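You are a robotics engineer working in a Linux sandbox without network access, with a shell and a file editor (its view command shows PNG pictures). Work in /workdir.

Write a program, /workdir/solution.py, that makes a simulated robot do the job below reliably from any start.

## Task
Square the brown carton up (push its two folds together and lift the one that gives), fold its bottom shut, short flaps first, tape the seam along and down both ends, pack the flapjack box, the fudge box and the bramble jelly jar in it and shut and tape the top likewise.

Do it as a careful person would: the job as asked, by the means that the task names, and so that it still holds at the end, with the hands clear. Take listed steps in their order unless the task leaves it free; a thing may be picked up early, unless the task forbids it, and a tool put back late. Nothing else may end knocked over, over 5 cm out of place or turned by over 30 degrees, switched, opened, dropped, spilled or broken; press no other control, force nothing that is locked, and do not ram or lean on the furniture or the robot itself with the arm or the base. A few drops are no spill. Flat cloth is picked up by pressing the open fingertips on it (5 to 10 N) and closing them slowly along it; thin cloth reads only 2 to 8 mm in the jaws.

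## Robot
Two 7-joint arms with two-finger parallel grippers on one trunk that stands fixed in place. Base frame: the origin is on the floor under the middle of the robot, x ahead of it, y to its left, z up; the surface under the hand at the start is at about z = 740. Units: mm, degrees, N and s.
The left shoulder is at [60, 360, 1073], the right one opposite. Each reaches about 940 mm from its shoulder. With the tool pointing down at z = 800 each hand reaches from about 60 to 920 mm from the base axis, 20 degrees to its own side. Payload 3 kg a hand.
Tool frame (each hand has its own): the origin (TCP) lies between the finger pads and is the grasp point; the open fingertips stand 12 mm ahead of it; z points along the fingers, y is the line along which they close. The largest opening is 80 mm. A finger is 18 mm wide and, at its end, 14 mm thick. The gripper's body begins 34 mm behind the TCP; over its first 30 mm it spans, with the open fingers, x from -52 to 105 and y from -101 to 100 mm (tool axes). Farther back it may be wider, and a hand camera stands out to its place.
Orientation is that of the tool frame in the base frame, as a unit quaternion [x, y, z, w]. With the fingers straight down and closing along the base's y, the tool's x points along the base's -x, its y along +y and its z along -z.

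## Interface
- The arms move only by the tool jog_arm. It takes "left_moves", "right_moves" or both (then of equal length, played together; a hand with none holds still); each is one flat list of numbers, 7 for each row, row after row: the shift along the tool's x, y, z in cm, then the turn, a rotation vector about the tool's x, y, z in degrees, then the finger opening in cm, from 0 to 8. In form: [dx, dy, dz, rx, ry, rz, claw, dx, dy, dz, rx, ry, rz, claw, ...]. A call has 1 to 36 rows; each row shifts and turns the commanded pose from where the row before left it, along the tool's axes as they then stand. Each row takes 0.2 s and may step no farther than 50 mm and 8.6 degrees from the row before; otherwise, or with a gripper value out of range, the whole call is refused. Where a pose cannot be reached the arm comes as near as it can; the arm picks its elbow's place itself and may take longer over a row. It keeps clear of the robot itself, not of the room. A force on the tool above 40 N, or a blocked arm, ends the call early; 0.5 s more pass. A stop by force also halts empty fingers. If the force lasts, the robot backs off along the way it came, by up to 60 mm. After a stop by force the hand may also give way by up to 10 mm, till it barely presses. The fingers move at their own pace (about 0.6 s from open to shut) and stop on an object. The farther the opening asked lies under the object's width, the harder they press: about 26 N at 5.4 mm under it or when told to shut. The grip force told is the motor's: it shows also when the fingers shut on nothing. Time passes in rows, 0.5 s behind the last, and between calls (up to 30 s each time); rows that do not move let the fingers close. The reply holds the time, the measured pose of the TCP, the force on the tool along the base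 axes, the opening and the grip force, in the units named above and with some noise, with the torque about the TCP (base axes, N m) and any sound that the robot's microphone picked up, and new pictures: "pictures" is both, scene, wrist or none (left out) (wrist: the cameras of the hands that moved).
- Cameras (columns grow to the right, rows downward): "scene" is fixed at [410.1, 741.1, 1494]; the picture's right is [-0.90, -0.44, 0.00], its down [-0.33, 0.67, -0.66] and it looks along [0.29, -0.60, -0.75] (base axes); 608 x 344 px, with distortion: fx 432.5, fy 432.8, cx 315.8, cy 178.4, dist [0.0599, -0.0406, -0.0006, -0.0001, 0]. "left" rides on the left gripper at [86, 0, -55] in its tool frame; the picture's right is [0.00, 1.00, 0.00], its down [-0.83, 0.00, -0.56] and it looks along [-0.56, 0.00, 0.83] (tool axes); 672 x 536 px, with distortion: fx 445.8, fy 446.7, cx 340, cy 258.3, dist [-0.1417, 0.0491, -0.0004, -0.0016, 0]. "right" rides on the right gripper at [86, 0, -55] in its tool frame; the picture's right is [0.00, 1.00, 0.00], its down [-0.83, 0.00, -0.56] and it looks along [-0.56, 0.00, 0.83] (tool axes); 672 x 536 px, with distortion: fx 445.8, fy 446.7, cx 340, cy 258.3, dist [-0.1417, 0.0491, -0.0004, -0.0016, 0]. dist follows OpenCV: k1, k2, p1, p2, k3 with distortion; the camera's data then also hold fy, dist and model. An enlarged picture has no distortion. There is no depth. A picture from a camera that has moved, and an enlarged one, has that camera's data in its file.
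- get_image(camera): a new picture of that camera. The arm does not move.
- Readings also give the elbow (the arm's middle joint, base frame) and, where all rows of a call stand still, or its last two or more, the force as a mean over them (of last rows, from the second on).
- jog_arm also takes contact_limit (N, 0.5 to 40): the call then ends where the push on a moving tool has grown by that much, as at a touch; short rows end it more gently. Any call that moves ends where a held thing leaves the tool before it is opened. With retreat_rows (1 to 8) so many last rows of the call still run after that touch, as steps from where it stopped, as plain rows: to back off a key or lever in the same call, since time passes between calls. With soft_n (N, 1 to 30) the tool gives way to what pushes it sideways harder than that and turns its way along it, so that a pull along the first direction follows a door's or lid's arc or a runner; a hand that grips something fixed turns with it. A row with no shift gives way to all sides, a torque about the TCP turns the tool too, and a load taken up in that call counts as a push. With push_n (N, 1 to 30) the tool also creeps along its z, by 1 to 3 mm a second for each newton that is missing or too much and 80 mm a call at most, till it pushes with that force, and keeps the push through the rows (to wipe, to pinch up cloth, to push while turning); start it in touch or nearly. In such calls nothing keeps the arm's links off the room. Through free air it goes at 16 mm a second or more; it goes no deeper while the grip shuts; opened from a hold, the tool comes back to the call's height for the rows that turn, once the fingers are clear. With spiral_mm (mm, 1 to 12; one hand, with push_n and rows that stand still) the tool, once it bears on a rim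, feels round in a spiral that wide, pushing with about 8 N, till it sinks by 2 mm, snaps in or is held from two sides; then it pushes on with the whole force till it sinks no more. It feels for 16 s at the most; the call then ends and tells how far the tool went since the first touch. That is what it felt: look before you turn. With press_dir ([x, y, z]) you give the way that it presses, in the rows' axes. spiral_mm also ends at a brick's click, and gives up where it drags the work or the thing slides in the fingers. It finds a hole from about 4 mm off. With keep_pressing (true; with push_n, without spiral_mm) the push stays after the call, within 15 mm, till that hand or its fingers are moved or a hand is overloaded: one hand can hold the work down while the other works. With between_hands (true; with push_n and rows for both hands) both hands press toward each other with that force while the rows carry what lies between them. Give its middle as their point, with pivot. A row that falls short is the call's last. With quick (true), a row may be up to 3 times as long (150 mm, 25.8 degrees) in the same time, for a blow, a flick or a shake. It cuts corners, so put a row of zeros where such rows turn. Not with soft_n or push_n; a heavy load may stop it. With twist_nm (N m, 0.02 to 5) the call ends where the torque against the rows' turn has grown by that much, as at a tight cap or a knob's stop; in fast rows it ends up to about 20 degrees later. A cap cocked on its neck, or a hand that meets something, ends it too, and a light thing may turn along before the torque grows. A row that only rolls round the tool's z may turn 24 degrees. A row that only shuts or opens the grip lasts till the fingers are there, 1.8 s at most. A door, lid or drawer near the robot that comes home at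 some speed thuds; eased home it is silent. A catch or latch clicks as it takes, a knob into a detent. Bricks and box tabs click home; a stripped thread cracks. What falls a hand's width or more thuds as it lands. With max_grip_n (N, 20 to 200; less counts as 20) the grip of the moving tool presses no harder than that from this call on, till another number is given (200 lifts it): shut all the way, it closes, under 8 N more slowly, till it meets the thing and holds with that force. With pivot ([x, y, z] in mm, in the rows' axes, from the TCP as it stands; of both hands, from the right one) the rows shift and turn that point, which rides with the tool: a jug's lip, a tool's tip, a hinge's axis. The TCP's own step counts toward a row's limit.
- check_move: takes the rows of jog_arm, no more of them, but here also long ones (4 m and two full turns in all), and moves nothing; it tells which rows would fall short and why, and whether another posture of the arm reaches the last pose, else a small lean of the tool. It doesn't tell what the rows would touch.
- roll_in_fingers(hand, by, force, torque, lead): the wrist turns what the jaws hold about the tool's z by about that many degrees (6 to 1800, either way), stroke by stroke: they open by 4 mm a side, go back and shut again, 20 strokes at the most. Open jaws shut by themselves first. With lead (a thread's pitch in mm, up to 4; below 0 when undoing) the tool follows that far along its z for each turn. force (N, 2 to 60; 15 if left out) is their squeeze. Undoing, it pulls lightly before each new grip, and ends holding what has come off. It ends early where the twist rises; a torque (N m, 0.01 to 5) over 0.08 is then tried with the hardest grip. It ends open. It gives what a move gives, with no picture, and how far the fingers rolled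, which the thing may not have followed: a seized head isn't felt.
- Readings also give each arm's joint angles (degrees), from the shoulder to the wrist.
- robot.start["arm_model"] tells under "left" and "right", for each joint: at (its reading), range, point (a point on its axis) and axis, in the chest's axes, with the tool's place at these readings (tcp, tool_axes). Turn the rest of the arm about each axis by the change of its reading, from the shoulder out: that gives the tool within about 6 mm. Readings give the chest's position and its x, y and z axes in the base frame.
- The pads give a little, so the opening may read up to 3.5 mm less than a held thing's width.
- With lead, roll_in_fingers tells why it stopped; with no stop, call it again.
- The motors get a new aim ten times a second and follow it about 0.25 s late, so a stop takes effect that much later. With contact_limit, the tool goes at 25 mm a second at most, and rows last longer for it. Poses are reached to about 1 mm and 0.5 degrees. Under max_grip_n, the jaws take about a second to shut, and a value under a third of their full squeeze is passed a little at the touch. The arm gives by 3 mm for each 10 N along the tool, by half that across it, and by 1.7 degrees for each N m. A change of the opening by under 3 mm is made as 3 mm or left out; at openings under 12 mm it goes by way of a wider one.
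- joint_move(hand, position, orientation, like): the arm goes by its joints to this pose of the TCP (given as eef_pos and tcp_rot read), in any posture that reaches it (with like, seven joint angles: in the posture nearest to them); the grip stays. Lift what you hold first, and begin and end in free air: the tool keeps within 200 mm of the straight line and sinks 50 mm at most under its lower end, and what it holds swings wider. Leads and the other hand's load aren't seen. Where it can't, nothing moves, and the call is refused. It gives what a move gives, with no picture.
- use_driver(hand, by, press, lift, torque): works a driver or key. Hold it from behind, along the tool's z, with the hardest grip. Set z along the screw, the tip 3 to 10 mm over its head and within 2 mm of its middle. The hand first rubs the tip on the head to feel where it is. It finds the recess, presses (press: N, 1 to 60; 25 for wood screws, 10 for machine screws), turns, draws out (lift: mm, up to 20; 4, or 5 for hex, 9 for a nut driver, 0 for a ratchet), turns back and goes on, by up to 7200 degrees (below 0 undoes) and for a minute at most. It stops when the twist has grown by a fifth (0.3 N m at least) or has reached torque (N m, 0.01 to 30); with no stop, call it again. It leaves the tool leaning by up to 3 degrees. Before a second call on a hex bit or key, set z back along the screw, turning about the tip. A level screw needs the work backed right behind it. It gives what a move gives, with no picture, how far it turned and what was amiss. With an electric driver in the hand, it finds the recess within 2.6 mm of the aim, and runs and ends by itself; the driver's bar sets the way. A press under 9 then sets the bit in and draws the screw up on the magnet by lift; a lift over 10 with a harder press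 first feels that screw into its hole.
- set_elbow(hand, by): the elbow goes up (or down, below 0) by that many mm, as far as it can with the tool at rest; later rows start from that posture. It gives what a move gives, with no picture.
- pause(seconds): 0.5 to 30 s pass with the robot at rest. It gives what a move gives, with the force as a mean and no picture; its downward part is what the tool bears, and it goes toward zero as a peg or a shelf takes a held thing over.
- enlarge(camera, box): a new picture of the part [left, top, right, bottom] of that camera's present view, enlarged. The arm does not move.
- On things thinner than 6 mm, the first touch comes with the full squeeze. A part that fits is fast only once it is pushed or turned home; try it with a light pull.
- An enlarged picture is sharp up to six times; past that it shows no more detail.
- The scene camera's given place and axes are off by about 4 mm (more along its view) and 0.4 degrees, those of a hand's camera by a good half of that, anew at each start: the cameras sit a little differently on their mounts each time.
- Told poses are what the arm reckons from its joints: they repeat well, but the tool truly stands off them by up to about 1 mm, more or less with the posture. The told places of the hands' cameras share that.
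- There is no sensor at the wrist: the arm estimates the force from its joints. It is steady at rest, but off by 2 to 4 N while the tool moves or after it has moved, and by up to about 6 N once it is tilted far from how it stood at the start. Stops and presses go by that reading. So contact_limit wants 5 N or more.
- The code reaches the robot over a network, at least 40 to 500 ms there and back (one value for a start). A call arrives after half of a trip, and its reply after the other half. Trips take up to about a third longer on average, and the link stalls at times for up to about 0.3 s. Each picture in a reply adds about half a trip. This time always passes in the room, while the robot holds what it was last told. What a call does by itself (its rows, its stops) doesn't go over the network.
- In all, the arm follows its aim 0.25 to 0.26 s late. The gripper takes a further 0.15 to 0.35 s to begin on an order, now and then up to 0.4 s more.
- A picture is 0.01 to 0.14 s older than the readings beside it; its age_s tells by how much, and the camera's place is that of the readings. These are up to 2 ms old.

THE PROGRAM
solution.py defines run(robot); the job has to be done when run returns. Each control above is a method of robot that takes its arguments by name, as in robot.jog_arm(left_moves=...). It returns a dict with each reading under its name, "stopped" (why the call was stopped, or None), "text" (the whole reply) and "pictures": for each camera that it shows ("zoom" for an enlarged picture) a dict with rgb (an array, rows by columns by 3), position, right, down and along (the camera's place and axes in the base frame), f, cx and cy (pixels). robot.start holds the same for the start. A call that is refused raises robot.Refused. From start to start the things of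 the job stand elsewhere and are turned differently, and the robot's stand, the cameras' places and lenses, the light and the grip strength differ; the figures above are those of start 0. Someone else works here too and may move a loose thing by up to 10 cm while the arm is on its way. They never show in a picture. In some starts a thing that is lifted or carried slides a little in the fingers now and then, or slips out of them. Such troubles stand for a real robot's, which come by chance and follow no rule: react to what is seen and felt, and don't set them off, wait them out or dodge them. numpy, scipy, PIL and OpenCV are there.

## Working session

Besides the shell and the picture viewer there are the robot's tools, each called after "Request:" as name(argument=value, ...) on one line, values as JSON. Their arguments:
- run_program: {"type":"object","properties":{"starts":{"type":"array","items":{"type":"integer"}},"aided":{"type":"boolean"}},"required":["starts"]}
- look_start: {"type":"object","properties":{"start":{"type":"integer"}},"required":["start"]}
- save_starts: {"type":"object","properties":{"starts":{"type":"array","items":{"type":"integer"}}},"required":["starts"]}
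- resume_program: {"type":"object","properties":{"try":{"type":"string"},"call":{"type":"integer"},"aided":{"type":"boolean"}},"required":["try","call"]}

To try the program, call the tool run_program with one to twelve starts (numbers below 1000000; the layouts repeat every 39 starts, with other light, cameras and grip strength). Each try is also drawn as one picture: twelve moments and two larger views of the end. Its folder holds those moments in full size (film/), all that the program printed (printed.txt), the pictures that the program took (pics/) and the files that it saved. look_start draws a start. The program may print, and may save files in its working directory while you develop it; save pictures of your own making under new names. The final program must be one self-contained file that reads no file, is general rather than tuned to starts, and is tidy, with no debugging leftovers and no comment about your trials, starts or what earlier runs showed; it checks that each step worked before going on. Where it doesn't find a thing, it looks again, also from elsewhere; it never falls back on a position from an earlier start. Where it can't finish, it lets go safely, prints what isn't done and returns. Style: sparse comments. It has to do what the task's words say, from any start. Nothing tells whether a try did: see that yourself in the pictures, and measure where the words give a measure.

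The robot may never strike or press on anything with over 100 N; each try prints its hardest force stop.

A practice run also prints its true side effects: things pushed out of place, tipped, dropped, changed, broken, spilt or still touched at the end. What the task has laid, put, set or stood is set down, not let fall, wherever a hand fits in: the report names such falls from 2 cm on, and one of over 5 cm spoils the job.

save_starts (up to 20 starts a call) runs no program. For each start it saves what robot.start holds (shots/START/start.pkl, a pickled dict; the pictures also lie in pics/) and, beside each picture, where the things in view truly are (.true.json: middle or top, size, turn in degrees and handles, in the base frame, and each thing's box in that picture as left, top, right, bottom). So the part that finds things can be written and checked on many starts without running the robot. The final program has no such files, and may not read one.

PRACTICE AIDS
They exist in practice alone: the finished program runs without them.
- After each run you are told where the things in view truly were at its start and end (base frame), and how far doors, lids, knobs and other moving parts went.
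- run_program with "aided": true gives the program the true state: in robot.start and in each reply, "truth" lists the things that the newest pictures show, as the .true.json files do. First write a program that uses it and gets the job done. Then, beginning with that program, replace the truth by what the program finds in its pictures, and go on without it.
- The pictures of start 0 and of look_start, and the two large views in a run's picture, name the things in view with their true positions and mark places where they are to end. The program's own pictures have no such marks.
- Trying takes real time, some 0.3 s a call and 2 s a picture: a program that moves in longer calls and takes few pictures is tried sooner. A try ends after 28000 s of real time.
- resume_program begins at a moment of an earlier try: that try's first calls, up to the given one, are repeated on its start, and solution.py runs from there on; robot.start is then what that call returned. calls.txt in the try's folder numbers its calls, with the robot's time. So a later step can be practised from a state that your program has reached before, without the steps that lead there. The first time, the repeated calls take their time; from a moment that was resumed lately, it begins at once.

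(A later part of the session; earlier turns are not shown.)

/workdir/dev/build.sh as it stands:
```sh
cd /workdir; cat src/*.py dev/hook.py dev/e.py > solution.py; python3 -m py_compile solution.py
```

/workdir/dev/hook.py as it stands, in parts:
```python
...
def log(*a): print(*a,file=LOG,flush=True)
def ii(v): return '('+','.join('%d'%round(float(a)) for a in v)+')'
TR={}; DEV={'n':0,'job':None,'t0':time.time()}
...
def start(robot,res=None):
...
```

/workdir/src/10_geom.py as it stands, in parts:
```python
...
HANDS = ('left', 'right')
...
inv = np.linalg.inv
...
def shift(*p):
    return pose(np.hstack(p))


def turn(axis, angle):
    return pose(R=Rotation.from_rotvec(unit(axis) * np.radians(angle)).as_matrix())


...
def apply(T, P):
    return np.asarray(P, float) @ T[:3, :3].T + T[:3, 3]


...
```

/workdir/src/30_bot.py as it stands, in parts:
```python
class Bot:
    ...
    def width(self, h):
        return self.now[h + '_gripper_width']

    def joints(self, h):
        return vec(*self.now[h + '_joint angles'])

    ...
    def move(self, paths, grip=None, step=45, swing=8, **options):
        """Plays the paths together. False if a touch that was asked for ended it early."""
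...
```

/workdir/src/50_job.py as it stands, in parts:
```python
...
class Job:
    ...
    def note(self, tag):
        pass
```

Request:
run_program(starts=[4,30,1,11,13,19], aided=true)

```text
start 4: the program ran to its end; ended at 80 s after 26 calls; force stops 1, the hardest at 47 N; side effects: treat box left is still touched; picture: runs/021_start4/film.png
truly, at the start (base frame, mm): brown carton middle [623.0, 123.0, 754.0], turned -90.0 degrees; flapjack box middle [581.0, 412.0, 772.0], turned 8.0 degrees; brown carton inside top [579.0, 123.0, 835.0], turned -90.0 degrees; fudge box middle [694.0, 354.0, 770.0], turned 87.0 degrees; bramble jelly jar middle [764.0, 394.0, 783.0], turned -103.0 degrees; brown carton back bottom flap middle [531.0, -37.0, 763.0], turned to 0.0 degrees (shut 90.0, open 0.0); brown carton back wall middle [623.0, -37.0, 763.0], turned to 178.0 degrees (shut 90.0, open 0.0); brown carton front bottom flap middle [532.0, 123.0, 754.0], turned to 0.0 degrees (shut 90.0, open 0.0); packing board middle [623.0, 23.0, 746.0], turned -90.0 degrees; brown carton left bottom flap middle [536.0, 158.0, 760.0], turned to 0.0 degrees (shut 90.0, open 0.0); brown carton left wall middle [624.0, 158.0, 760.0], turned to 2.0 degrees (shut 90.0, open 0.0); brown carton back top flap middle [714.0, -38.0, 763.0], turned to 0.0 degrees (shut 90.0, open 0.0); mandarin middle [389.0, 778.0, 878.0], turned 160.0 degrees; apple middle [398.0, 754.0, 827.0], turned -160.0 degrees; orange middle [331.0, 728.0, 832.0], turned -86.0 degrees; brown carton front top flap middle [715.0, 122.0, 754.0], turned to 0.0 degrees (shut 90.0, open 0.0)
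truly, at the end (base frame, mm): brown carton middle [549.0, 133.0, 866.0], turned -98.0 degrees; flapjack box middle [581.0, 412.0, 772.0], turned 8.0 degrees; fudge box middle [694.0, 354.0, 770.0], turned 87.0 degrees; bramble jelly jar middle [764.0, 394.0, 783.0], turned -103.0 degrees; brown carton left top flap middle [629.0, 72.0, 977.0], turned to 1.6 degrees (shut 90.0, open 0.0); brown carton left wall middle [542.0, 83.0, 979.0], turned to 73.9 degrees (shut 90.0, open 0.0); brown carton back top flap middle [618.0, -41.0, 866.0], turned to 0.9 degrees (shut 90.0, open 0.0); brown carton front top flap middle [639.0, 120.0, 866.0], turned to 1.3 degrees (shut 90.0, open 0.0); brown carton back wall middle [527.0, -29.0, 867.0], turned to 106.1 degrees (shut 90.0, open 0.0); brown carton left bottom flap middle [456.0, 95.0, 979.0], turned to 0.1 degrees (shut 90.0, open 0.0); brown carton back bottom flap middle [437.0, -17.0, 867.0], turned to -0.0 degrees (shut 90.0, open 0.0); brown carton front bottom flap middle [458.0, 145.0, 866.0], turned to 0.0 degrees (shut 90.0, open 0.0); brown carton right wall middle [533.0, 20.0, 754.0], turned to 73.9 degrees (shut 90.0, open 0.0); blue tape gun middle [625.0, -280.0, 781.0], turned 5.0 degrees; packing board middle [623.0, 23.0, 746.0], turned -90.0 degrees; brown carton right bottom flap middle [447.0, 32.0, 755.0], turned to 0.9 degrees (shut 90.0, open 0.0)
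truly, parts that move: brown carton back bottom flap turns from 90 (shut) to 0 (open) degrees: 0 at the start, 0 to 0 on the way, -0 at the end; brown carton back wall turns from 90 (shut) to 0 (open) degrees: 178 at the start, 45.4 to 178 on the way, 106.1 at the end; brown carton front bottom flap turns from 90 (shut) to 0 (open) degrees: 0 at the start, 0 to 0 on the way, 0 at the end; brown carton left bottom flap turns from 90 (shut) to 0 (open) degrees: 0 at the start, 0 to 0.1 on the way, 0.1 at the end; brown carton left wall turns from 90 (shut) to 0 (open) degrees: 2 at the start, 2 to 134.6 on the way, 73.9 at the end; brown carton back top flap turns from 90 (shut) to 0 (open) degrees: 0 at the start, 0 to 0.9 on the way, 0.9 at the end; brown carton front top flap turns from 90 (shut) to 0 (open) degrees: 0 at the start, 0 to 1.3 on the way, 1.3 at the end; brown carton left top flap turns from 90 (shut) to 0 (open) degrees: 0 at the start, 0 to 1.6 on the way, 1.6 at the end

start 30: the program ran to its end; ended at 144 s after 44 calls; force stops 0; side effects: treat box back bottom is still touched; picture: runs/021_start30/film.png
truly, at the start (base frame, mm): brown carton middle [632.0, 126.0, 754.0], turned -90.0 degrees; flapjack box middle [642.0, 387.0, 772.0], turned 146.0 degrees; brown carton inside top [587.0, 126.0, 835.0], turned -90.0 degrees; fudge box middle [484.0, 296.0, 770.0], turned 45.0 degrees; bramble jelly jar middle [773.0, 326.0, 783.0], turned 125.0 degrees; brown carton back wall middle [632.0, -34.0, 763.0], turned to 178.0 degrees (shut 90.0, open 0.0); brown carton back bottom flap middle [541.0, -34.0, 763.0], turned to 0.0 degrees (shut 90.0, open 0.0); brown carton back top flap middle [723.0, -34.0,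 763.0], turned to 0.0 degrees (shut 90.0, open 0.0); packing board middle [632.0, 26.0, 746.0], turned -90.0 degrees; brown carton front bottom flap middle [541.0, 126.0, 754.0], turned to 0.0 degrees (shut 90.0, open 0.0); brown carton left wall middle [632.0, 161.0, 760.0], turned to 2.0 degrees (shut 90.0, open 0.0); brown carton front top flap middle [723.0, 126.0, 754.0], turned to 0.0 degrees (shut 90.0, open 0.0); brown carton left bottom flap middle [545.0, 161.0, 760.0], turned to 0.0 degrees (shut 90.0, open 0.0); brown carton left top flap middle [719.0, 161.0, 760.0], turned to 0.0 degrees (shut 90.0, open 0.0); blue tape gun middle [636.0, -277.0, 781.0], turned 5.0 degrees; apple middle [398.0, 754.0, 827.0], turned -160.0 degrees
truly, at the end (base frame, mm): brown carton middle [455.0, 21.0, 857.0], turned -48.0 degrees; flapjack box middle [642.0, 387.0, 772.0], turned 146.0 degrees; fudge box middle [484.0, 296.0, 770.0], turned 45.0 degrees; bramble jelly jar middle [773.0, 326.0, 783.0], turned 125.0 degrees; brown carton back bottom flap middle [521.0, 10.0, 1034.0], turned to -1.5 degrees (shut 90.0, open 0.0); brown carton left bottom flap middle [391.0, 77.0, 992.0], turned to 0.1 degrees (shut 90.0, open 0.0); brown carton back wall middle [564.0, 62.0, 972.0], turned to 98.2 degrees (shut 90.0, open 0.0); brown carton left wall middle [433.0, 127.0, 934.0], turned to 81.8 degrees (shut 90.0, open 0.0); brown carton front bottom flap middle [412.0, -32.0, 918.0], turned to 1.2 degrees (shut 90.0, open 0.0); brown carton right bottom flap middle [544.0, -94.0, 953.0], turned to 0.9 degrees (shut 90.0, open 0.0); brown carton back top flap middle [607.0, 115.0, 911.0], turned to 1.5 degrees (shut 90.0, open 0.0); brown carton right wall middle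 [586.0, -44.0, 896.0], turned to 81.8 degrees (shut 90.0, open 0.0); brown carton left top flap middle [475.0, 178.0, 877.0], turned to 0.2 degrees (shut 90.0, open 0.0); brown carton right top flap middle [628.0, 7.0, 838.0], turned to 0.9 degrees (shut 90.0, open 0.0); brown carton front top flap middle [499.0, 74.0, 798.0], turned to 1.1 degrees (shut 90.0, open 0.0); packing board middle [632.0, 26.0, 746.0], turned -90.0 degrees
truly, parts that move: brown carton back wall turns from 90 (shut) to 0 (open) degrees: 178 at the start, 45.6 to 178 on the way, 98.2 at the end; brown carton back bottom flap turns from 90 (shut) to 0 (open) degrees: 0 at the start, -1.5 to 2.1 on the way, -1.5 at the end; brown carton back top flap turns from 90 (shut) to 0 (open) degrees: 0 at the start, 0 to 3.8 on the way, 1.5 at the end; brown carton front bottom flap turns from 90 (shut) to 0 (open) degrees: 0 at the start, 0 to 1.2 on the way, 1.2 at the end; brown carton left wall turns from 90 (shut) to 0 (open) degrees: 2 at the start, 2 to 134.3 on the way, 81.8 at the end; brown carton front top flap turns from 90 (shut) to 0 (open) degrees: 0 at the start, 0 to 1.3 on the way, 1.1 at the end; brown carton left bottom flap turns from 90 (shut) to 0 (open) degrees: 0 at the start, -0.3 to 1.1 on the way, 0.1 at the end; brown carton left top flap turns from 90 (shut) to 0 (open) degrees: 0 at the start, 0 to 0.2 on the way, 0.2 at the end

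start 1: the program ran to its end; ended at 140 s after 44 calls; force stops 0; side effects: none; picture: runs/021_start1/film.png
truly, at the start (base frame, mm): brown carton middle [620.0, 108.0, 754.0], turned -90.0 degrees; flapjack box middle [620.0, 368.0, 772.0], turned 131.0 degrees; brown carton inside top [576.0, 107.0, 835.0], turned -90.0 degrees; fudge box middle [513.0, 354.0, 770.0], turned -106.0 degrees; bramble jelly jar middle [755.0, 349.0, 783.0], turned -71.0 degrees; brown carton back bottom flap middle [530.0, -53.0, 763.0], turned to 0.0 degrees (shut 90.0, open 0.0); brown carton back wall middle [622.0, -52.0, 763.0], turned to 178.0 degrees (shut 90.0, open 0.0); brown carton front bottom flap middle [529.0, 107.0, 754.0], turned to 0.0 degrees (shut 90.0, open 0.0); packing board middle [621.0, 8.0, 746.0], turned -90.0 degrees; brown carton left bottom flap middle [533.0, 142.0, 760.0], turned to 0.0 degrees (shut 90.0, open 0.0); brown carton back top flap middle [713.0, -51.0, 763.0], turned to 0.0 degrees (shut 90.0, open 0.0); brown carton left wall middle [620.0, 143.0, 760.0], turned to 2.0 degrees (shut 90.0, open 0.0); blue tape gun middle [627.0, -295.0, 781.0], turned 5.0 degrees; brown carton front top flap middle [712.0, 108.0, 754.0], turned to 0.0 degrees (shut 90.0, open 0.0); brown carton left top flap middle [708.0, 144.0, 760.0], turned to 0.0 degrees (shut 90.0, open 0.0); fruit bowl middle [350.0, 789.0, 817.0], turned 180.0 degrees
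truly, at the end (base frame, mm): brown carton middle [599.0, 151.0, 754.0], turned -92.0 degrees; flapjack box middle [620.0, 368.0, 772.0], turned 131.0 degrees; brown carton inside top [554.0, 152.0, 836.0], turned -92.0 degrees; fudge box middle [513.0, 354.0, 770.0], turned -106.0 degrees; bramble jelly jar middle [755.0, 349.0, 783.0], turned -71.0 degrees; brown carton back bottom flap middle [502.0, -4.0, 784.0], turned to -0.2 degrees (shut 90.0, open 0.0); brown carton back top flap middle [685.0, -10.0, 784.0], turned to -0.0 degrees (shut 90.0, open 0.0); brown carton back wall middle [594.0, -7.0, 784.0], turned to 170.6 degrees (shut 90.0, open 0.0); brown carton left bottom flap middle [513.0, 190.0, 770.0], turned to 0.7 degrees (shut 90.0, open 0.0); brown carton front bottom flap middle [508.0, 154.0, 754.0], turned to -0.1 degrees (shut 90.0, open 0.0); packing board middle [621.0, 8.0, 746.0], turned -90.0 degrees; brown carton left wall middle [600.0, 187.0, 771.0], turned to 9.4 degrees (shut 90.0, open 0.0); brown carton front top flap middle [690.0, 148.0, 754.0], turned to 0.0 degrees (shut 90.0, open 0.0); brown carton left top flap middle [688.0, 184.0, 771.0], turned to 0.1 degrees (shut 90.0, open 0.0); blue tape gun middle [627.0, -295.0, 781.0], turned 5.0 degrees
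truly, parts that move: brown carton back bottom flap turns from 90 (shut) to 0 (open) degrees: 0 at the start, -0.2 to 0 on the way, -0.2 at the end; brown carton back wall turns from 90 (shut) to 0 (open) degrees: 178 at the start, 89.3 to 178 on the way, 170.6 at the end; brown carton front bottom flap turns from 90 (shut) to 0 (open) degrees: 0 at the start, -0.1 to 0.2 on the way, -0.1 at the end; brown carton left bottom flap turns from 90 (shut) to 0 (open) degrees: 0 at the start, 0 to 0.7 on the way, 0.7 at the end; brown carton back top flap turns from 90 (shut) to 0 (open) degrees: 0 at the start, 0 to 0 on the way, -0 at the end; brown carton left wall turns from 90 (shut) to 0 (open) degrees: 2 at the start, 2 to 90.7 on the way, 9.4 at the end; brown carton front top flap turns from 90 (shut) to 0 (open) degrees: 0 at the start, 0 to 0 on the way, 0 at the end; brown carton left top flap turns from 90 (shut) to 0 (open) degrees: 0 at the start, 0 to 0.1 on the way, 0.1 at the end

start 11: the program ran to its end; ended at 82 s after 26 calls; force stops 1, the hardest at 46 N; side effects: none; picture: runs/021_start11/film.png
truly, at the start (base frame, mm): brown carton middle [622.0, 102.0, 754.0], turned -90.0 degrees; flapjack box middle [533.0, 375.0, 772.0], turned 178.0 degrees; brown carton inside top [577.0, 101.0, 835.0], turned -90.0 degrees; fudge box middle [526.0, 273.0, 770.0], turned 31.0 degrees; bramble jelly jar middle [686.0, 319.0, 783.0], turned -177.0 degrees; brown carton back wall middle [622.0, -58.0, 763.0], turned to 178.0 degrees (shut 90.0, open 0.0); brown carton back top flap middle [713.0, -58.0, 763.0], turned to 0.0 degrees (shut 90.0, open 0.0); brown carton back bottom flap middle [531.0, -58.0, 763.0], turned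 to 0.0 degrees (shut 90.0, open 0.0); blue tape gun middle [626.0, -301.0, 781.0], turned 5.0 degrees; packing board middle [622.0, 2.0, 746.0], turned -90.0 degrees; fruit bowl middle [350.0, 789.0, 817.0], turned 180.0 degrees; brown carton front top flap middle [713.0, 102.0, 754.0], turned to 0.0 degrees (shut 90.0, open 0.0); brown carton front bottom flap middle [531.0, 101.0, 754.0], turned to 0.0 degrees (shut 90.0, open 0.0); brown carton left wall middle [622.0, 137.0, 760.0], turned to 2.0 degrees (shut 90.0, open 0.0); brown carton left bottom flap middle [534.0, 137.0, 760.0], turned to 0.0 degrees (shut 90.0, open 0.0); brown carton left top flap middle [709.0, 137.0, 760.0], turned to 0.0 degrees (shut 90.0, open 0.0)
truly, at the end (base frame, mm): brown carton middle [570.0, 110.0, 858.0], turned -98.0 degrees; flapjack box middle [533.0, 375.0, 772.0], turned 178.0 degrees; fudge box middle [526.0, 273.0, 770.0], turned 31.0 degrees; bramble jelly jar middle [686.0, 319.0, 783.0], turned -177.0 degrees; brown carton left wall middle [565.0, 80.0, 964.0], turned to 63.6 degrees (shut 90.0, open 0.0); brown carton left top flap middle [652.0, 68.0, 962.0], turned to 1.6 degrees (shut 90.0, open 0.0); brown carton back wall middle [547.0, -52.0, 860.0], turned to 116.4 degrees (shut 90.0, open 0.0); brown carton front top flap middle [660.0, 97.0, 858.0], turned to 0.5 degrees (shut 90.0, open 0.0); brown carton back top flap middle [637.0, -64.0, 859.0], turned to 0.6 degrees (shut 90.0, open 0.0); brown carton left bottom flap middle [479.0, 92.0, 963.0], turned to 0.2 degrees (shut 90.0, open 0.0); brown carton back bottom flap middle [456.0, -39.0, 860.0], turned to -0.0 degrees (shut 90.0, open 0.0); brown carton front bottom flap middle [479.0,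 123.0, 858.0], turned to 0.0 degrees (shut 90.0, open 0.0); blue tape gun middle [626.0, -301.0, 781.0], turned 5.0 degrees; packing board middle [622.0, 2.0, 746.0], turned -90.0 degrees; brown carton right bottom flap middle [465.0, -9.0, 754.0], turned to 1.0 degrees (shut 90.0, open 0.0); carton leaflet middle [968.0, 202.0, 873.0], turned -88.0 degrees
truly, parts that move: brown carton back wall turns from 90 (shut) to 0 (open) degrees: 178 at the start, 45.6 to 178 on the way, 116.4 at the end; brown carton back top flap turns from 90 (shut) to 0 (open) degrees: 0 at the start, 0 to 0.6 on the way, 0.6 at the end; brown carton back bottom flap turns from 90 (shut) to 0 (open) degrees: 0 at the start, 0 to 0 on the way, -0 at the end; brown carton front top flap turns from 90 (shut) to 0 (open) degrees: 0 at the start, 0 to 0.5 on the way, 0.5 at the end; brown carton front bottom flap turns from 90 (shut) to 0 (open) degrees: 0 at the start, 0 to 0 on the way, 0 at the end; brown carton left wall turns from 90 (shut) to 0 (open) degrees: 2 at the start, 2 to 134.4 on the way, 63.6 at the end; brown carton left bottom flap turns from 90 (shut) to 0 (open) degrees: 0 at the start, 0 to 0.2 on the way, 0.2 at the end; brown carton left top flap turns from 90 (shut) to 0 (open) degrees: 0 at the start, 0 to 1.6 on the way, 1.6 at the end

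start 13: the program ran to its end; ended at 140 s after 43 calls; force stops 0; side effects: none; picture: runs/021_start13/film.png
truly, at the start (base frame, mm): brown carton middle [679.0, 151.0, 754.0], turned -90.0 degrees; flapjack box middle [609.0, 433.0, 772.0], turned 30.0 degrees; brown carton inside top [634.0, 151.0, 835.0], turned -90.0 degrees; fudge box middle [561.0, 316.0, 770.0], turned -77.0 degrees; bramble jelly jar middle [809.0, 404.0, 783.0], turned 106.0 degrees; brown carton back bottom flap middle [588.0, -10.0, 763.0], turned to 0.0 degrees (shut 90.0, open 0.0); brown carton right bottom flap middle [593.0, -45.0, 757.0], turned to -0.0 degrees (shut 90.0, open 0.0); brown carton back wall middle [680.0, -9.0, 763.0], turned to 178.0 degrees (shut 90.0, open 0.0); packing board middle [679.0, 51.0, 746.0], turned -90.0 degrees; brown carton front bottom flap middle [587.0, 150.0, 754.0], turned to 0.0 degrees (shut 90.0, open 0.0); brown carton left bottom flap middle [591.0, 185.0, 760.0], turned to 0.0 degrees (shut 90.0, open 0.0); brown carton back top flap middle [771.0, -8.0, 763.0], turned to 0.0 degrees (shut 90.0, open 0.0); brown carton left wall middle [678.0, 186.0, 760.0], turned to 2.0 degrees (shut 90.0, open 0.0); brown carton front top flap middle [770.0, 151.0, 754.0], turned to 0.0 degrees (shut 90.0, open 0.0); brown carton left top flap middle [766.0, 187.0, 760.0], turned to 0.0 degrees (shut 90.0, open 0.0); blue tape gun middle [685.0, -252.0, 781.0], turned 5.0 degrees
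truly, at the end (base frame, mm): brown carton middle [507.0, 49.0, 855.0], turned -49.0 degrees; flapjack box middle [609.0, 433.0, 772.0], turned 30.0 degrees; fudge box middle [560.0, 316.0, 770.0], turned -77.0 degrees; bramble jelly jar middle [809.0, 404.0, 783.0], turned 106.0 degrees; brown carton back bottom flap middle [570.0, 35.0, 1032.0], turned to -1.5 degrees (shut 90.0, open 0.0); brown carton left bottom flap middle [442.0, 105.0, 989.0], turned to -0.1 degrees (shut 90.0, open 0.0); brown carton back wall middle [615.0, 87.0, 972.0], turned to 98.1 degrees (shut 90.0, open 0.0); brown carton left wall middle [485.0, 155.0, 933.0], turned to 81.9 degrees (shut 90.0, open 0.0); brown carton front bottom flap middle [462.0, -4.0, 914.0], turned to 0.5 degrees (shut 90.0, open 0.0); brown carton right bottom flap middle [592.0, -69.0, 951.0], turned to 0.5 degrees (shut 90.0, open 0.0); brown carton back top flap middle [660.0, 139.0, 913.0], turned to 1.5 degrees (shut 90.0, open 0.0); brown carton right wall middle [637.0, -19.0, 895.0], turned to 81.9 degrees (shut 90.0, open 0.0); brown carton left top flap middle [529.0, 205.0, 876.0], turned to 0.9 degrees (shut 90.0, open 0.0); brown carton right top flap middle [680.0, 32.0, 838.0], turned to 0.9 degrees (shut 90.0, open 0.0); brown carton front top flap middle [553.0, 102.0, 797.0], turned to 1.3 degrees (shut 90.0, open 0.0); packing board middle [679.0, 51.0, 746.0], turned -90.0 degrees
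truly, parts that move: brown carton back bottom flap turns from 90 (shut) to 0 (open) degrees: 0 at the start, -1.6 to 1.8 on the way, -1.5 at the end; brown carton right bottom flap turns from 90 (shut) to 0 (open) degrees: -0 at the start, -0 to 0.6 on the way, 0.5 at the end; brown carton back wall turns from 90 (shut) to 0 (open) degrees: 178 at the start, 45.6 to 178 on the way, 98.1 at the end; brown carton front bottom flap turns from 90 (shut) to 0 (open) degrees: 0 at the start, 0 to 0.5 on the way, 0.5 at the end; brown carton left bottom flap turns from 90 (shut) to 0 (open) degrees: 0 at the start, -0.1 to 1.7 on the way, -0.1 at the end; brown carton back top flap turns from 90 (shut) to 0 (open) degrees: 0 at the start, 0 to 4.4 on the way, 1.5 at the end; brown carton left wall turns from 90 (shut) to 0 (open) degrees: 2 at the start, 2 to 134.4 on the way, 81.9 at the end; brown carton front top flap turns from 90 (shut) to 0 (open) degrees: 0 at the start, 0 to 1.4 on the way, 1.3 at the end

start 19: the program ran to its end; ended at 83 s after 26 calls; force stops 1, the hardest at 49 N; side effects: treat box left is still touched; picture: runs/021_start19/film.png
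truly, at the start (base frame, mm): brown carton middle [635.0, 145.0, 754.0], turned -90.0 degrees; flapjack box middle [640.0, 361.0, 772.0], turned -110.0 degrees; brown carton inside top [590.0, 145.0, 835.0], turned -90.0 degrees; fudge box middle [528.0, 418.0, 770.0], turned 76.0 degrees; bramble jelly jar middle [742.0, 414.0, 783.0], turned -78.0 degrees; brown carton back bottom flap middle [544.0, -15.0, 763.0], turned to 0.0 degrees (shut 90.0, open 0.0); brown carton back wall middle [635.0, -15.0, 763.0], turned to 178.0 degrees (shut 90.0, open 0.0); brown carton front bottom flap middle [543.0, 145.0, 754.0], turned to 0.0 degrees (shut 90.0, open 0.0); packing board middle [635.0, 45.0, 746.0], turned -90.0 degrees; brown carton left bottom flap middle [547.0, 180.0, 760.0], turned to 0.0 degrees (shut 90.0, open 0.0); brown carton back top flap middle [727.0, -15.0, 763.0], turned to 0.0 degrees (shut 90.0, open 0.0); brown carton left wall middle [635.0, 180.0, 760.0], turned to 2.0 degrees (shut 90.0, open 0.0); blue tape gun middle [640.0, -258.0, 781.0], turned 5.0 degrees; brown carton front top flap middle [726.0, 145.0, 754.0], turned to 0.0 degrees (shut 90.0, open 0.0)
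truly, at the end (base frame, mm): brown carton middle [560.0, 164.0, 863.0], turned -97.0 degrees; flapjack box middle [640.0, 361.0, 772.0], turned -110.0 degrees; fudge box middle [528.0, 417.0, 770.0], turned 76.0 degrees; bramble jelly jar middle [742.0, 414.0, 783.0], turned -78.0 degrees; brown carton left top flap middle [642.0, 110.0, 972.0], turned to 1.6 degrees (shut 90.0, open 0.0); brown carton left wall middle [555.0, 121.0, 974.0], turned to 70.0 degrees (shut 90.0, open 0.0); brown carton front top flap middle [651.0, 151.0, 863.0], turned to 1.4 degrees (shut 90.0, open 0.0); brown carton back top flap middle [630.0, -10.0, 864.0], turned to 0.6 degrees (shut 90.0, open 0.0); brown carton back wall middle [539.0, 1.0, 865.0], turned to 110.0 degrees (shut 90.0, open 0.0); brown carton left bottom flap middle [468.0, 132.0, 974.0], turned to 0.1 degrees (shut 90.0, open 0.0); brown carton back bottom flap middle [449.0, 13.0, 865.0], turned to -0.0 degrees (shut 90.0, open 0.0); brown carton front bottom flap middle [470.0, 175.0, 863.0], turned to 0.0 degrees (shut 90.0, open 0.0); brown carton right wall middle [545.0, 43.0, 754.0], turned to 70.0 degrees (shut 90.0, open 0.0); blue tape gun middle [640.0, -258.0, 781.0], turned 5.0 degrees; packing board middle [635.0, 45.0, 746.0], turned -90.0 degrees; brown carton right bottom flap middle [458.0, 55.0, 755.0], turned to 1.1 degrees (shut 90.0, open 0.0)
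truly, parts that move: brown carton back bottom flap turns from 90 (shut) to 0 (open) degrees: 0 at the start, 0 to 0 on the way, -0 at the end; brown carton back wall turns from 90 (shut) to 0 (open) degrees: 178 at the start, 45.8 to 178 on the way, 110 at the end; brown carton front bottom flap turns from 90 (shut) to 0 (open) degrees: 0 at the start, 0 to 0 on the way, 0 at the end; brown carton left bottom flap turns from 90 (shut) to 0 (open) degrees: 0 at the start, 0 to 0.1 on the way, 0.1 at the end; brown carton back top flap turns from 90 (shut) to 0 (open) degrees: 0 at the start, 0 to 0.6 on the way, 0.6 at the end; brown carton left wall turns from 90 (shut) to 0 (open) degrees: 2 at the start, 2 to 134.2 on the way, 70 at the end; brown carton front top flap turns from 90 (shut) to 0 (open) degrees: 0 at the start, 0 to 1.4 on the way, 1.4 at the end; brown carton left top flap turns from 90 (shut) to 0 (open) degrees: 0 at the start, 0 to 1.6 on the way, 1.6 at the end
```

```bash
cd /workdir; for D in runs/021*; do echo == $D; cut -c1-190 $D/log.txt | grep -v '^  File\|^    [a-z~^]' | tail -n +6; done
```

```text
== runs/021_start1
8 25s over l e(-1,0,0) F(2,0,0) r e(-1,0,-1) F(1,-2,2) | br(-27,117,2) ba(-30,-26,78) -91.0 0 lw=27
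10 45s rest l e(-1,0,0) F(2,-1,-1) r e(-1,0,-1) F(1,-2,2) | br(-27,117,2) ba(-30,-26,78) -91.0 0 lw=27
14 56s squeezed l e(0,0,0) F(-1,1,-2) r e(0,0,1) F(0,-1,-1) | br(-22,143,2) ba(-27,-15,32) -92.0 0 lw=9
15 58s turned l e(0,0,0) F(1,0,-2) r e(0,0,0) F(0,1,0) | br(-22,143,2) ba(-27,-15,32) -92.0 0 lw=9
16 60s turned l e(0,0,0) F(0,-1,-2) r e(0,0,0) F(2,-1,1) | br(-22,143,2) ba(-27,-15,32) -92.0 0 lw=9
17 62s turned l e(0,0,0) F(2,-1,-2) r e(0,0,0) F(2,-1,0) | br(-22,143,2) ba(-27,-15,32) -92.0 0 lw=9
18 64s turned l e(-1,1,0) F(2,-1,-1) r e(1,0,0) F(1,-1,0) | br(-22,143,2) ba(-27,-15,32) -92.0 0 lw=9
19 66s down l e(-1,0,0) F(2,-1,-4) r e(0,0,1) F(0,0,0) | br(-22,143,2) ba(-27,-15,32) -92.0 0 lw=9
20 68s standing l e(-1,0,1) F(2,-1,-2) r e(0,-1,1) F(2,-1,-1) | br(-22,143,2) ba(-27,-15,32) -92.0 0 lw=9
  ! 21 get_image  {'taken': ''}
25 81s spread l e(0,-1,0) F(0,0,0) r e(0,0,1) F(0,-1,-1) | br(-22,143,2) ba(-27,-15,32) -92.0 0 lw=9
26 82s spread l e(0,0,0) F(0,-1,1) r e(0,0,0) F(0,-2,-2) | br(-22,143,2) ba(-27,-15,32) -92.0 0 lw=9
28 89s rest l e(-1,0,0) F(0,0,1) r e(0,0,0) F(0,-1,-2) | br(-22,143,2) ba(-27,-15,32) -92.0 0 lw=9
32 100s short l e(0,0,0) F(-1,-1,0) r e(0,0,0) F(1,-1,0) | br(-22,143,2) ba(-27,-15,32) -92.0 0 lw=9
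33 102s short l e(0,0,0) F(0,-2,0) r e(0,0,0) F(0,0,1) | br(-22,143,2) ba(-27,-15,32) -92.0 0 lw=9
34 103s short l e(0,0,0) F(-1,-2,0) r e(-1,0,0) F(1,0,2) | br(-22,143,2) ba(-27,-15,32) -92.0 0 lw=9
35 104s short l e(0,0,0) F(0,0,0) r e(-1,0,1) F(0,1,2) | br(-22,143,2) ba(-27,-15,32) -92.0 0 lw=9
36 107s held l e(0,0,0) F(0,0,0) r e(-1,0,1) F(0,0,2) | br(-22,143,2) ba(-27,-15,32) -92.0 0 lw=9
37 108s rest l e(0,0,0) F(0,-1,-2) r e(0,0,0) F(1,-1,-1) | br(-22,143,2) ba(-27,-15,32) -92.0 0 lw=9
39 118s held l e(0,0,0) F(0,-2,-1) r e(0,0,0) F(1,-1,2) | br(-22,143,2) ba(-27,-15,32) -92.0 0 lw=9
40 120s rest l e(1,0,0) F(-1,-2,0) r e(0,0,0) F(1,0,1) | br(-22,143,2) ba(-27,-15,32) -92.0 0 lw=9
42 137s held l e(0,0,0) F(0,-2,0) r e(-1,0,0) F(2,-1,2) | br(-22,143,2) ba(-27,-15,32) -92.0 0 lw=9
43 138s rest l e(0,0,0) F(1,-1,0) r e(-1,0,0) F(0,0,-2) | br(-22,143,2) ba(-27,-15,32) -92.0 0 lw=9
44 140s done l e(0,-1,-1) F(-1,-1,0) r e(-1,0,0) F(0,-1,0) | br(-22,143,2) ba(-27,-15,32) -92.0 0 lw=9
end call 44 real 186 s
== runs/021_start11
10 46s rest l e(0,0,-1) F(0,0,-2) r e(0,0,-1) F(-1,1,-1) | br(-29,97,118) ba(-29,-67,118) 90.0 94 lw=94
14 57s squeezed l e(1,6,0) F(-3,10,2) r e(1,-6,1) F(-1,-10,0) | br(-28,83,118) ba(-23,-81,119) 92.0 91 lw=90
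15 60s turned l e(2,6,-1) F(-1,12,-3) r e(1,-6,-1) F(-1,-11,0) | br(-25,83,166) ba(-26,-81,163) 177.0 91 lw=90
16 61s turned l e(3,6,-1) F(-2,12,-2) r e(0,-6,-1) F(-1,-10,0) | br(-63,83,118) ba(-77,-80,119) -95.0 89 lw=88
17 63s turned l e(2,6,0) F(-1,11,0) r e(1,-6,0) F(-3,-10,1) | br(-58,84,119) ba(-76,-79,119) -96.0 88 lw=88
18 65s turned l e(2,5,0) F(0,12,2) r e(1,-6,0) F(-3,-11,-1) | br(-55,84,118) ba(-76,-78,119) -97.0 87 lw=87
19 66s down l e(0,0,0) F(-2,0,-1) r e(0,0,1) F(0,1,-1) | br(-55,84,118) ba(-76,-78,119) -97.0 87 lw=87
20 68s standing l e(0,0,0) F(-3,1,-1) r e(0,0,1) F(-1,1,-1) | br(-55,84,118) ba(-76,-78,119) -97.0 87 lw=87
  ! 21 get_image  {'taken': ''}
25 81s spread l e(1,4,12) F(-2,4,20) r e(0,0,0) F(0,-1,-4) | br(-50,114,112) ba(-71,-48,114) -98.0 72 ltf=2 lw=72 rw=72
  ! 26 jog_arm stopped in row 3 (left hand): the force on the tool passed its limit at 46 N (the readings are from after the  {}
Traceback (most recent call last):
<run_path>.Trouble: a move was stopped: stopped in row 3 (left hand): the force on the tool passed its limit at 46 N (the readings are from after the stop); the commanded pose is now the mea

end call 26 real 149 s
== runs/021_start13
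10 45s rest l e(0,0,-1) F(2,0,-1) r e(0,0,-1) F(0,1,-1) | br(-28,96,118) ba(-29,-68,118) 90.0 93 lw=93
14 57s squeezed l e(2,6,0) F(-1,13,0) r e(1,-6,0) F(0,-10,0) | br(-27,82,118) ba(-24,-81,119) 91.0 90 lw=90
15 59s turned l e(1,6,-1) F(-2,11,-2) r e(2,-6,-1) F(-1,-10,-5) | br(-24,83,166) ba(-27,-81,165) 177.0 91 lw=90
16 61s turned l e(2,6,0) F(-4,12,-2) r e(1,-5,0) F(-2,-10,-1) | br(-88,85,120) ba(-102,-78,119) -95.0 88 lw=87
17 63s turned l e(3,6,0) F(1,14,0) r e(1,-6,0) F(-2,-10,0) | br(-84,85,118) ba(-102,-78,119) -96.0 87 lw=87
18 65s turned l e(1,1,0) F(0,5,0) r e(0,-1,0) F(-1,0,0) | br(-83,83,159) ba(-102,-74,118) -97.0 84 btf=1 lw=69
19 66s down l e(1,-1,1) F(0,0,-1) r e(0,0,1) F(2,2,-1) | br(-89,71,112) ba(-100,-92,113) -94.0 71 btf=1 lw=71
20 69s standing l e(0,0,1) F(-1,3,-2) r e(0,0,1) F(0,2,-1) | br(-89,71,112) ba(-100,-92,113) -94.0 71 btf=1 lw=71
  ! 21 get_image  {'taken': ''}
25 82s spread l e(0,0,0) F(0,-1,1) r e(0,0,0) F(0,1,-1) | br(-89,71,112) ba(-100,-92,113) -94.0 71 btf=1 lw=71 rw=71
26 84s spread l e(0,0,1) F(0,-1,1) r e(0,0,1) F(-2,1,-1) | br(-89,71,112) ba(-100,-92,113) -94.0 71 btf=1 lw=71 rw=71
28 90s rest l e(0,1,0) F(-1,-1,-1) r e(0,0,0) F(-1,1,-2) | br(-89,71,112) ba(-100,-92,113) -94.0 71 btf=1 lw=71 rw=71
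31 98s short l e(0,0,0) F(-1,2,-2) r e(-1,0,1) F(0,0,1) | br(-83,69,112) ba(-96,-94,113) -94.0 71 btf=1 lbf=1 lw=71 rw=71
32 100s short l e(0,0,1) F(2,1,1) r e(0,0,0) F(1,0,2) | br(-67,38,93) ba(-71,-125,95) -91.0 52 btf=1 lbf=2 lw=52 rw=52
33 102s short l e(0,0,0) F(0,1,0) r e(-1,0,1) F(0,0,1) | br(-67,37,80) ba(-67,-126,89) -90.0 43 btf=1 lbf=2 lw=45 rw=45
34 104s short l e(0,0,0) F(2,1,1) r e(-1,0,0) F(0,0,0) | br(-64,34,2) ba(-43,-39,146) -75.0 0 btf=1 ftf=1 lw=62 rw=62
35 106s held l e(0,0,0) F(2,1,1) r e(-1,1,0) F(0,0,1) | br(-64,34,2) ba(-43,-39,146) -75.0 0 btf=1 ftf=1 lw=62 rw=62
36 108s rest l e(1,1,-1) F(1,1,-1) r e(0,-1,1) F(1,1,0) | br(-72,13,15) ba(-40,-14,173) -67.0 7 btf=1 ftf=1 lw=76 rw=76
38 118s held l e(2,-1,5) F(4,0,9) r e(-1,0,1) F(-1,0,4) | br(-54,17,2) ba(-39,-21,160) -68.0 0 btf=3 ftf=1 lw=75 rw=75
39 120s rest l e(0,0,-1) F(2,1,-2) r e(-1,0,1) F(3,1,2) | br(-70,10,15) ba(-41,-9,175) -65.0 7 btf=2 ftf=1 lw=79 rw=79
41 137s held l e(3,-2,7) F(6,-1,13) r e(-1,0,2) F(-3,0,4) | br(-52,16,2) ba(-39,-15,162) -67.0 0 bbf=2 btf=4 ftf=1 lw=78 rw=78
42 138s rest l e(0,0,-1) F(1,0,-2) r e(-1,0,1) F(0,1,-1) | br(-70,12,15) ba(-42,-5,175) -64.0 6 btf=2 ftf=1 lw=80 rw=80
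  ! 43 jog_arm  {'right hand out of reach, approached as far as the arm can': 'row 4 (row 4: the arm is stretched; short by 10.0 mm and 0.0 degrees)'}
Traceback (most recent call last):
<run_path>.Trouble: a hand did not reach its place

end call 43 real 240 s
== runs/021_start19
10 45s rest l e(0,0,-1) F(0,0,-1) r e(0,0,-1) F(0,-2,-3) | br(-31,97,118) ba(-30,-67,118) 90.0 93 lw=93
14 57s squeezed l e(1,5,-1) F(-1,12,0) r e(1,-6,0) F(0,-10,6) | br(-30,82,118) ba(-25,-82,119) 92.0 90 lw=90
15 59s turned l e(2,6,-1) F(2,12,-1) r e(1,-6,-1) F(1,-13,-1) | br(-26,82,167) ba(-27,-81,165) 177.0 91 lw=90
16 61s turned l e(2,6,0) F(1,12,0) r e(1,-6,-1) F(1,-11,0) | br(-86,85,118) ba(-98,-78,119) -94.0 89 lw=89
17 63s turned l e(2,6,0) F(1,12,1) r e(1,-6,0) F(0,-12,0) | br(-81,85,118) ba(-99,-77,119) -96.0 88 lw=88
18 65s turned l e(2,6,0) F(2,14,1) r e(1,-6,0) F(-2,-11,0) | br(-79,87,119) ba(-99,-76,119) -97.0 87 ftf=1 lw=87
19 66s down l e(0,-1,0) F(1,2,0) r e(0,0,0) F(2,-1,-2) | br(-79,87,118) ba(-99,-76,119) -97.0 87 ftf=1 lw=87
20 68s standing l e(0,0,0) F(1,2,0) r e(0,0,0) F(0,-2,-2) | br(-79,87,118) ba(-99,-76,119) -97.0 87 ftf=1 lw=87
  ! 21 get_image  {'taken': ''}
25 82s spread l e(2,5,12) F(-2,6,20) r e(-1,0,0) F(0,2,-4) | br(-74,113,114) ba(-95,-50,115) -99.0 74 ftf=1 lw=74 rbf=1 rw=74
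  ! 26 jog_arm stopped in row 3 (left hand): the force on the tool passed its limit at 49 N (the readings are from after the  {}
Traceback (most recent call last):
<run_path>.Trouble: a move was stopped: stopped in row 3 (left hand): the force on the tool passed its limit at 49 N (the readings are from after the stop); the commanded pose is now the mea

end call 26 real 157 s
== runs/021_start30
10 46s rest l e(0,0,-1) F(-1,0,-1) r e(1,1,-1) F(-3,0,1) | br(-30,97,118) ba(-30,-66,118) 90.0 93 lw=93
14 59s squeezed l e(2,6,-1) F(-1,12,-1) r e(1,-6,0) F(0,-11,1) | br(-30,82,118) ba(-24,-82,119) 93.0 90 lw=90
15 61s turned l e(2,7,-1) F(0,10,-2) r e(1,-6,0) F(0,-12,0) | br(-26,82,167) ba(-27,-81,165) 177.0 91 lw=90
16 63s turned l e(0,0,-1) F(1,2,-2) r e(0,0,0) F(-1,-1,-1) | br(-48,70,159) ba(-75,-86,117) -100.0 80 lw=65
17 65s turned l e(1,1,-1) F(1,0,-1) r e(0,-1,0) F(-1,-1,0) | br(-55,72,153) ba(-76,-86,117) -97.0 79 lw=66
18 66s turned l e(1,2,-1) F(1,3,-1) r e(0,-1,0) F(0,-4,0) | br(-62,75,147) ba(-76,-85,116) -97.0 76 lw=65
19 68s down l e(1,0,0) F(0,-1,-2) r e(0,-1,0) F(0,0,-1) | br(-79,65,109) ba(-84,-98,111) -92.0 68 lw=68
20 70s standing l e(0,0,0) F(0,0,-1) r e(1,-1,1) F(1,0,0) | br(-79,65,109) ba(-84,-98,111) -92.0 68 lw=68
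  ! 21 get_image  {'taken': ''}
25 84s spread l e(0,0,0) F(-1,1,0) r e(0,1,0) F(1,-2,2) | br(-79,65,109) ba(-84,-98,111) -92.0 68 lw=68
26 85s spread l e(0,0,0) F(2,0,0) r e(0,0,0) F(1,-1,3) | br(-79,65,109) ba(-84,-98,111) -92.0 68 lw=68
28 92s rest l e(0,0,1) F(2,0,0) r e(0,-1,0) F(1,-1,-1) | br(-79,65,109) ba(-84,-98,111) -92.0 68 lw=68
32 102s short l e(0,0,0) F(0,-2,-1) r e(0,1,0) F(2,1,0) | br(-79,65,109) ba(-84,-98,111) -92.0 68 lw=68
33 104s short l e(0,-1,0) F(2,-1,-1) r e(0,0,0) F(1,1,-1) | br(-65,36,92) ba(-67,-127,95) -91.0 51 lw=51
34 106s short l e(0,-1,0) F(0,-1,0) r e(-1,0,0) F(3,0,0) | br(-66,32,81) ba(-63,-130,88) -89.0 43 lbf=1 lw=45
35 107s short l e(0,0,0) F(2,0,1) r e(0,0,0) F(4,0,-2) | br(-67,35,2) ba(-48,-40,145) -76.0 0 ftf=1 lw=61
36 109s held l e(0,0,0) F(2,0,1) r e(0,0,0) F(4,0,-2) | br(-67,35,2) ba(-48,-40,145) -76.0 0 ftf=1 lw=61
37 112s rest l e(0,0,0) F(1,-1,-1) r e(1,-1,0) F(2,0,1) | br(-74,12,16) ba(-43,-14,174) -67.0 7 ftf=1 lw=77
39 122s held l e(2,-2,5) F(6,-4,15) r e(-1,0,1) F(-1,3,1) | br(-54,17,2) ba(-41,-23,160) -70.0 0 btf=3 fbf=1 ftf=1 lw=74
40 123s rest l e(0,0,0) F(2,0,-1) r e(-1,0,0) F(1,2,0) | br(-72,9,15) ba(-43,-10,175) -66.0 7 btf=2 fbf=1 ftf=1 lw=79
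42 140s held l e(2,-2,5) F(6,-3,16) r e(-1,0,1) F(2,1,2) | br(-53,17,2) ba(-39,-20,161) -69.0 0 bbf=2 btf=4 fbf=1 ftf=1 lw=76
43 142s rest l e(0,0,0) F(1,-1,-1) r e(0,0,0) F(2,1,1) | br(-71,10,15) ba(-42,-9,175) -65.0 7 btf=2 fbf=1 ftf=1 lw=80
44 144s done l e(0,0,1) F(2,1,-2) r e(-1,0,0) F(1,2,-1) | br(-177,-5,105) ba(-68,36,220) -48.0 43 bbf=-2 btf=2 fbf=1 ftf=1 lw=82
end call 44 real 252 s
== runs/021_start4
10 44s rest l e(0,0,-1) F(0,0,0) r e(0,0,-1) F(3,0,-3) | br(-29,110,118) ba(-29,-54,119) -90.0 90 lw=90
14 55s squeezed l e(2,7,-1) F(0,11,1) r e(1,-5,0) F(3,-10,0) | br(-27,83,118) ba(-22,-80,119) 91.0 90 lw=90
15 57s turned l e(2,6,-1) F(1,11,-2) r e(0,-6,0) F(3,-9,1) | br(-25,83,167) ba(-26,-81,164) 177.0 91 lw=90
16 59s turned l e(3,6,-1) F(0,10,0) r e(0,-5,0) F(1,-7,1) | br(-85,85,118) ba(-97,-78,119) -94.0 89 lw=89
17 61s turned l e(2,6,0) F(0,9,-2) r e(1,-5,0) F(2,-8,2) | br(-81,86,118) ba(-97,-77,119) -96.0 88 ftf=1 lw=88
18 63s turned l e(3,6,-1) F(1,9,-3) r e(1,-5,0) F(1,-7,1) | br(-77,87,118) ba(-98,-75,119) -97.0 87 ftf=1 lw=87
19 64s down l e(2,0,0) F(0,-1,-2) r e(0,0,1) F(3,5,1) | br(-77,87,118) ba(-98,-75,119) -97.0 87 ftf=1 lw=87
20 66s standing l e(0,1,1) F(0,-1,-2) r e(1,0,1) F(1,5,-2) | br(-77,87,118) ba(-98,-75,119) -97.0 87 ftf=1 lw=87
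  ! 21 get_image  {'taken': ''}
25 79s spread l e(2,3,12) F(-2,6,19) r e(-1,0,1) F(0,0,-6) | br(-74,106,115) ba(-95,-56,116) -98.0 77 ftf=1 lw=77 rw=77
  ! 26 jog_arm stopped in row 3 (left hand): the force on the tool passed its limit at 47 N (the readings are from after the  {}
Traceback (most recent call last):
<run_path>.Trouble: a move was stopped: stopped in row 3 (left hand): the force on the tool passed its limit at 47 N (the readings are from after the stop); the commanded pose is now the mea

end call 26 real 151 s
```

```bash
cd /workdir; head -8 runs/021_start1/log.txt | cut -c1-200; head -7 runs/021_start11/log.txt | cut -c1-200; cat > dev/e.py <<'EOF'
def experiment(robot):
    j=start(robot,('021_start4',14)); b=j.bot
    j.note('start')
    mid=j.board@shift(-26,0,118.5)
    A={h:b.aim[h].copy() for h in HANDS}
    def at(up,a): return {h:[shift(0,0,up)@mid@turn(Y,a)@inv(mid)@A[h]] for h in HANDS}
    for up,a in ((-3,0),(-8,0),(-14,0),(0,0),(60,0),(60,12),(60,18),(60,21),(60,24),(60,27),(60,30),(60,33),(60,36),(60,40),(60,45)):
        b.move(at(up,a),step=15,swing=3); j.note('%d %d'%(up,a))
        log('    ',[ii(apply(inv(j.board),v['centre'])) for k,v in TR.items() if 'flap' in k and 'front' in k],ii(b.joints('left')),ii(b.joints('right')),b.width('left'),b.width('right'),[k for k in b.now if 'sound' in k or 'hear' in k])
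    log(b.now['text'])
EOF
sh dev/build.sh
```

```text
    ready 0 [0.64] [None, array([ 52.,  22., -36., 118.,  18.,  45., -85.])]
4 12s lift l e(1,9,-1) F(2,20,0) r e(0,-9,-2) F(-1,-22,1) | br(0,100,13) ba(1,-61,21) -90.0 6 lw=7
5 18s open l e(0,1,3) F(2,4,6) r e(-1,0,0) F(1,-4,0) | br(-29,86,118) ba(-29,-77,133) -89.0 85 lw=91
  ! 6 jog_arm  {'heard': 'thud'}
6 21s alone l e(0,0,0) F(3,1,-1) r e(-1,0,-1) F(2,0,2) | br(-27,117,2) ba(-30,-26,78) -91.0 0 lw=27
7 23s over l e(-2,0,0) F(1,0,-2) r e(-1,0,-1) F(2,0,2) | br(-27,117,2) ba(-30,-26,78) -91.0 0 lw=27
8 25s over l e(-1,0,0) F(2,0,0) r e(-1,0,-1) F(1,-2,2) | br(-27,117,2) ba(-30,-26,78) -91.0 0 lw=27
10 45s rest l e(-1,0,0) F(2,-1,-1) r e(-1,0,-1) F(1,-2,2) | br(-27,117,2) ba(-30,-26,78) -91.0 0 lw=27
    ready 0 [0.8] [None, array([ 52.,  22., -37., 118.,  19.,  45., -86.])]
4 13s lift l e(0,9,-1) F(1,20,-2) r e(0,-9,-2) F(-1,-20,-1) | br(1,100,13) ba(1,-61,21) -90.0 6 lw=7
5 19s open l e(0,0,3) F(0,2,6) r e(0,0,0) F(-1,-2,-1) | br(-29,86,118) ba(-29,-77,133) -90.0 85 lw=91
6 22s alone l e(0,-1,2) F(1,1,2) r e(0,0,0) F(0,-1,-2) | br(-29,79,117) ba(-29,-85,118) -90.0 82 lw=82
7 24s over l e(0,-6,11) F(2,-4,23) r e(0,0,0) F(0,0,-1) | br(-29,29,114) ba(-29,-134,113) 90.0 107 lw=107
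8 27s over l e(0,-1,0) F(-1,0,0) r e(0,0,0) F(0,-1,-1) | br(-29,20,90) ba(-29,-143,81) 90.0 137 lw=134
10 46s rest l e(0,0,-1) F(0,0,-2) r e(0,0,-1) F(-1,1,-1) | br(-29,97,118) ba(-29,-67,118) 90.0 94 lw=94
```

Request:
resume_program(try="021_start4", call=14, aided=true)

```text
start 4: the program ran to its end; ended at 70 s after 15 calls; force stops 0; side effects: treat box is still touched; treat box back is still touched; treat box back top is still touched; treat box front top is still touched; picture: runs/022_start4/film.png
truly, at the start (base frame, mm): brown carton middle [623.0, 123.0, 754.0], turned -90.0 degrees; flapjack box middle [581.0, 412.0, 772.0], turned 8.0 degrees; brown carton inside top [579.0, 123.0, 835.0], turned -90.0 degrees; fudge box middle [694.0, 354.0, 770.0], turned 87.0 degrees; bramble jelly jar middle [764.0, 394.0, 783.0], turned -103.0 degrees; brown carton back bottom flap middle [531.0, -37.0, 763.0], turned to 0.0 degrees (shut 90.0, open 0.0); brown carton back wall middle [623.0, -37.0, 763.0], turned to 178.0 degrees (shut 90.0, open 0.0); brown carton front bottom flap middle [532.0, 123.0, 754.0], turned to 0.0 degrees (shut 90.0, open 0.0); packing board middle [623.0, 23.0, 746.0], turned -90.0 degrees; brown carton left bottom flap middle [536.0, 158.0, 760.0], turned to 0.0 degrees (shut 90.0, open 0.0); brown carton left wall middle [624.0, 158.0, 760.0], turned to 2.0 degrees (shut 90.0, open 0.0); brown carton back top flap middle [714.0, -38.0, 763.0], turned to 0.0 degrees (shut 90.0, open 0.0); mandarin middle [389.0, 778.0, 878.0], turned 160.0 degrees; apple middle [398.0, 754.0, 827.0], turned -160.0 degrees; orange middle [331.0, 728.0, 832.0], turned -86.0 degrees; brown carton front top flap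 middle [715.0, 122.0, 754.0], turned to 0.0 degrees (shut 90.0, open 0.0)
truly, at the end (base frame, mm): brown carton middle [555.0, 96.0, 906.0], turned -95.0 degrees; flapjack box middle [581.0, 412.0, 772.0], turned 8.0 degrees; fudge box middle [694.0, 354.0, 770.0], turned 87.0 degrees; bramble jelly jar middle [764.0, 394.0, 783.0], turned -103.0 degrees; brown carton front top flap middle [646.0, 88.0, 906.0], turned to 0.5 degrees (shut 90.0, open 0.0); brown carton back wall middle [541.0, -63.0, 869.0], turned to 112.5 degrees (shut 90.0, open 0.0); brown carton back top flap middle [632.0, -70.0, 869.0], turned to -0.0 degrees (shut 90.0, open 0.0); brown carton left wall middle [550.0, 34.0, 1003.0], turned to 67.5 degrees (shut 90.0, open 0.0); brown carton left top flap middle [637.0, 26.0, 1003.0], turned to 0.1 degrees (shut 90.0, open 0.0); brown carton front bottom flap middle [464.0, 104.0, 906.0], turned to 0.0 degrees (shut 90.0, open 0.0); brown carton left bottom flap middle [463.0, 42.0, 1003.0], turned to 0.1 degrees (shut 90.0, open 0.0); brown carton back bottom flap middle [450.0, -55.0, 869.0], turned to -0.0 degrees (shut 90.0, open 0.0); packing board middle [623.0, 23.0, 746.0], turned -90.0 degrees; brown carton right bottom flap middle [460.0, 7.0, 773.0], turned to 0.7 degrees (shut 90.0, open 0.0); blue tape gun middle [625.0, -280.0, 781.0], turned 5.0 degrees; carton leaflet middle [932.0, 227.0, 873.0], turned -91.0 degrees
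truly, parts that move: brown carton back bottom flap turns from 90 (shut) to 0 (open) degrees: 0 at the start, 0 to 0 on the way, -0 at the end; brown carton back wall turns from 90 (shut) to 0 (open) degrees: 178 at the start, 45.4 to 178 on the way, 112.5 at the end; brown carton front bottom flap turns from 90 (shut) to 0 (open) degrees: 0 at the start, 0 to 0 on the way, 0 at the end; brown carton left bottom flap turns from 90 (shut) to 0 (open) degrees: 0 at the start, 0 to 0.1 on the way, 0.1 at the end; brown carton left wall turns from 90 (shut) to 0 (open) degrees: 2 at the start, 2 to 134.6 on the way, 67.5 at the end; brown carton back top flap turns from 90 (shut) to 0 (open) degrees: 0 at the start, 0 to 0 on the way, -0 at the end; brown carton front top flap turns from 90 (shut) to 0 (open) degrees: 0 at the start, 0 to 0.5 on the way, 0.5 at the end; brown carton left top flap turns from 90 (shut) to 0 (open) degrees: 0 at the start, 0 to 0.1 on the way, 0.1 at the end
```

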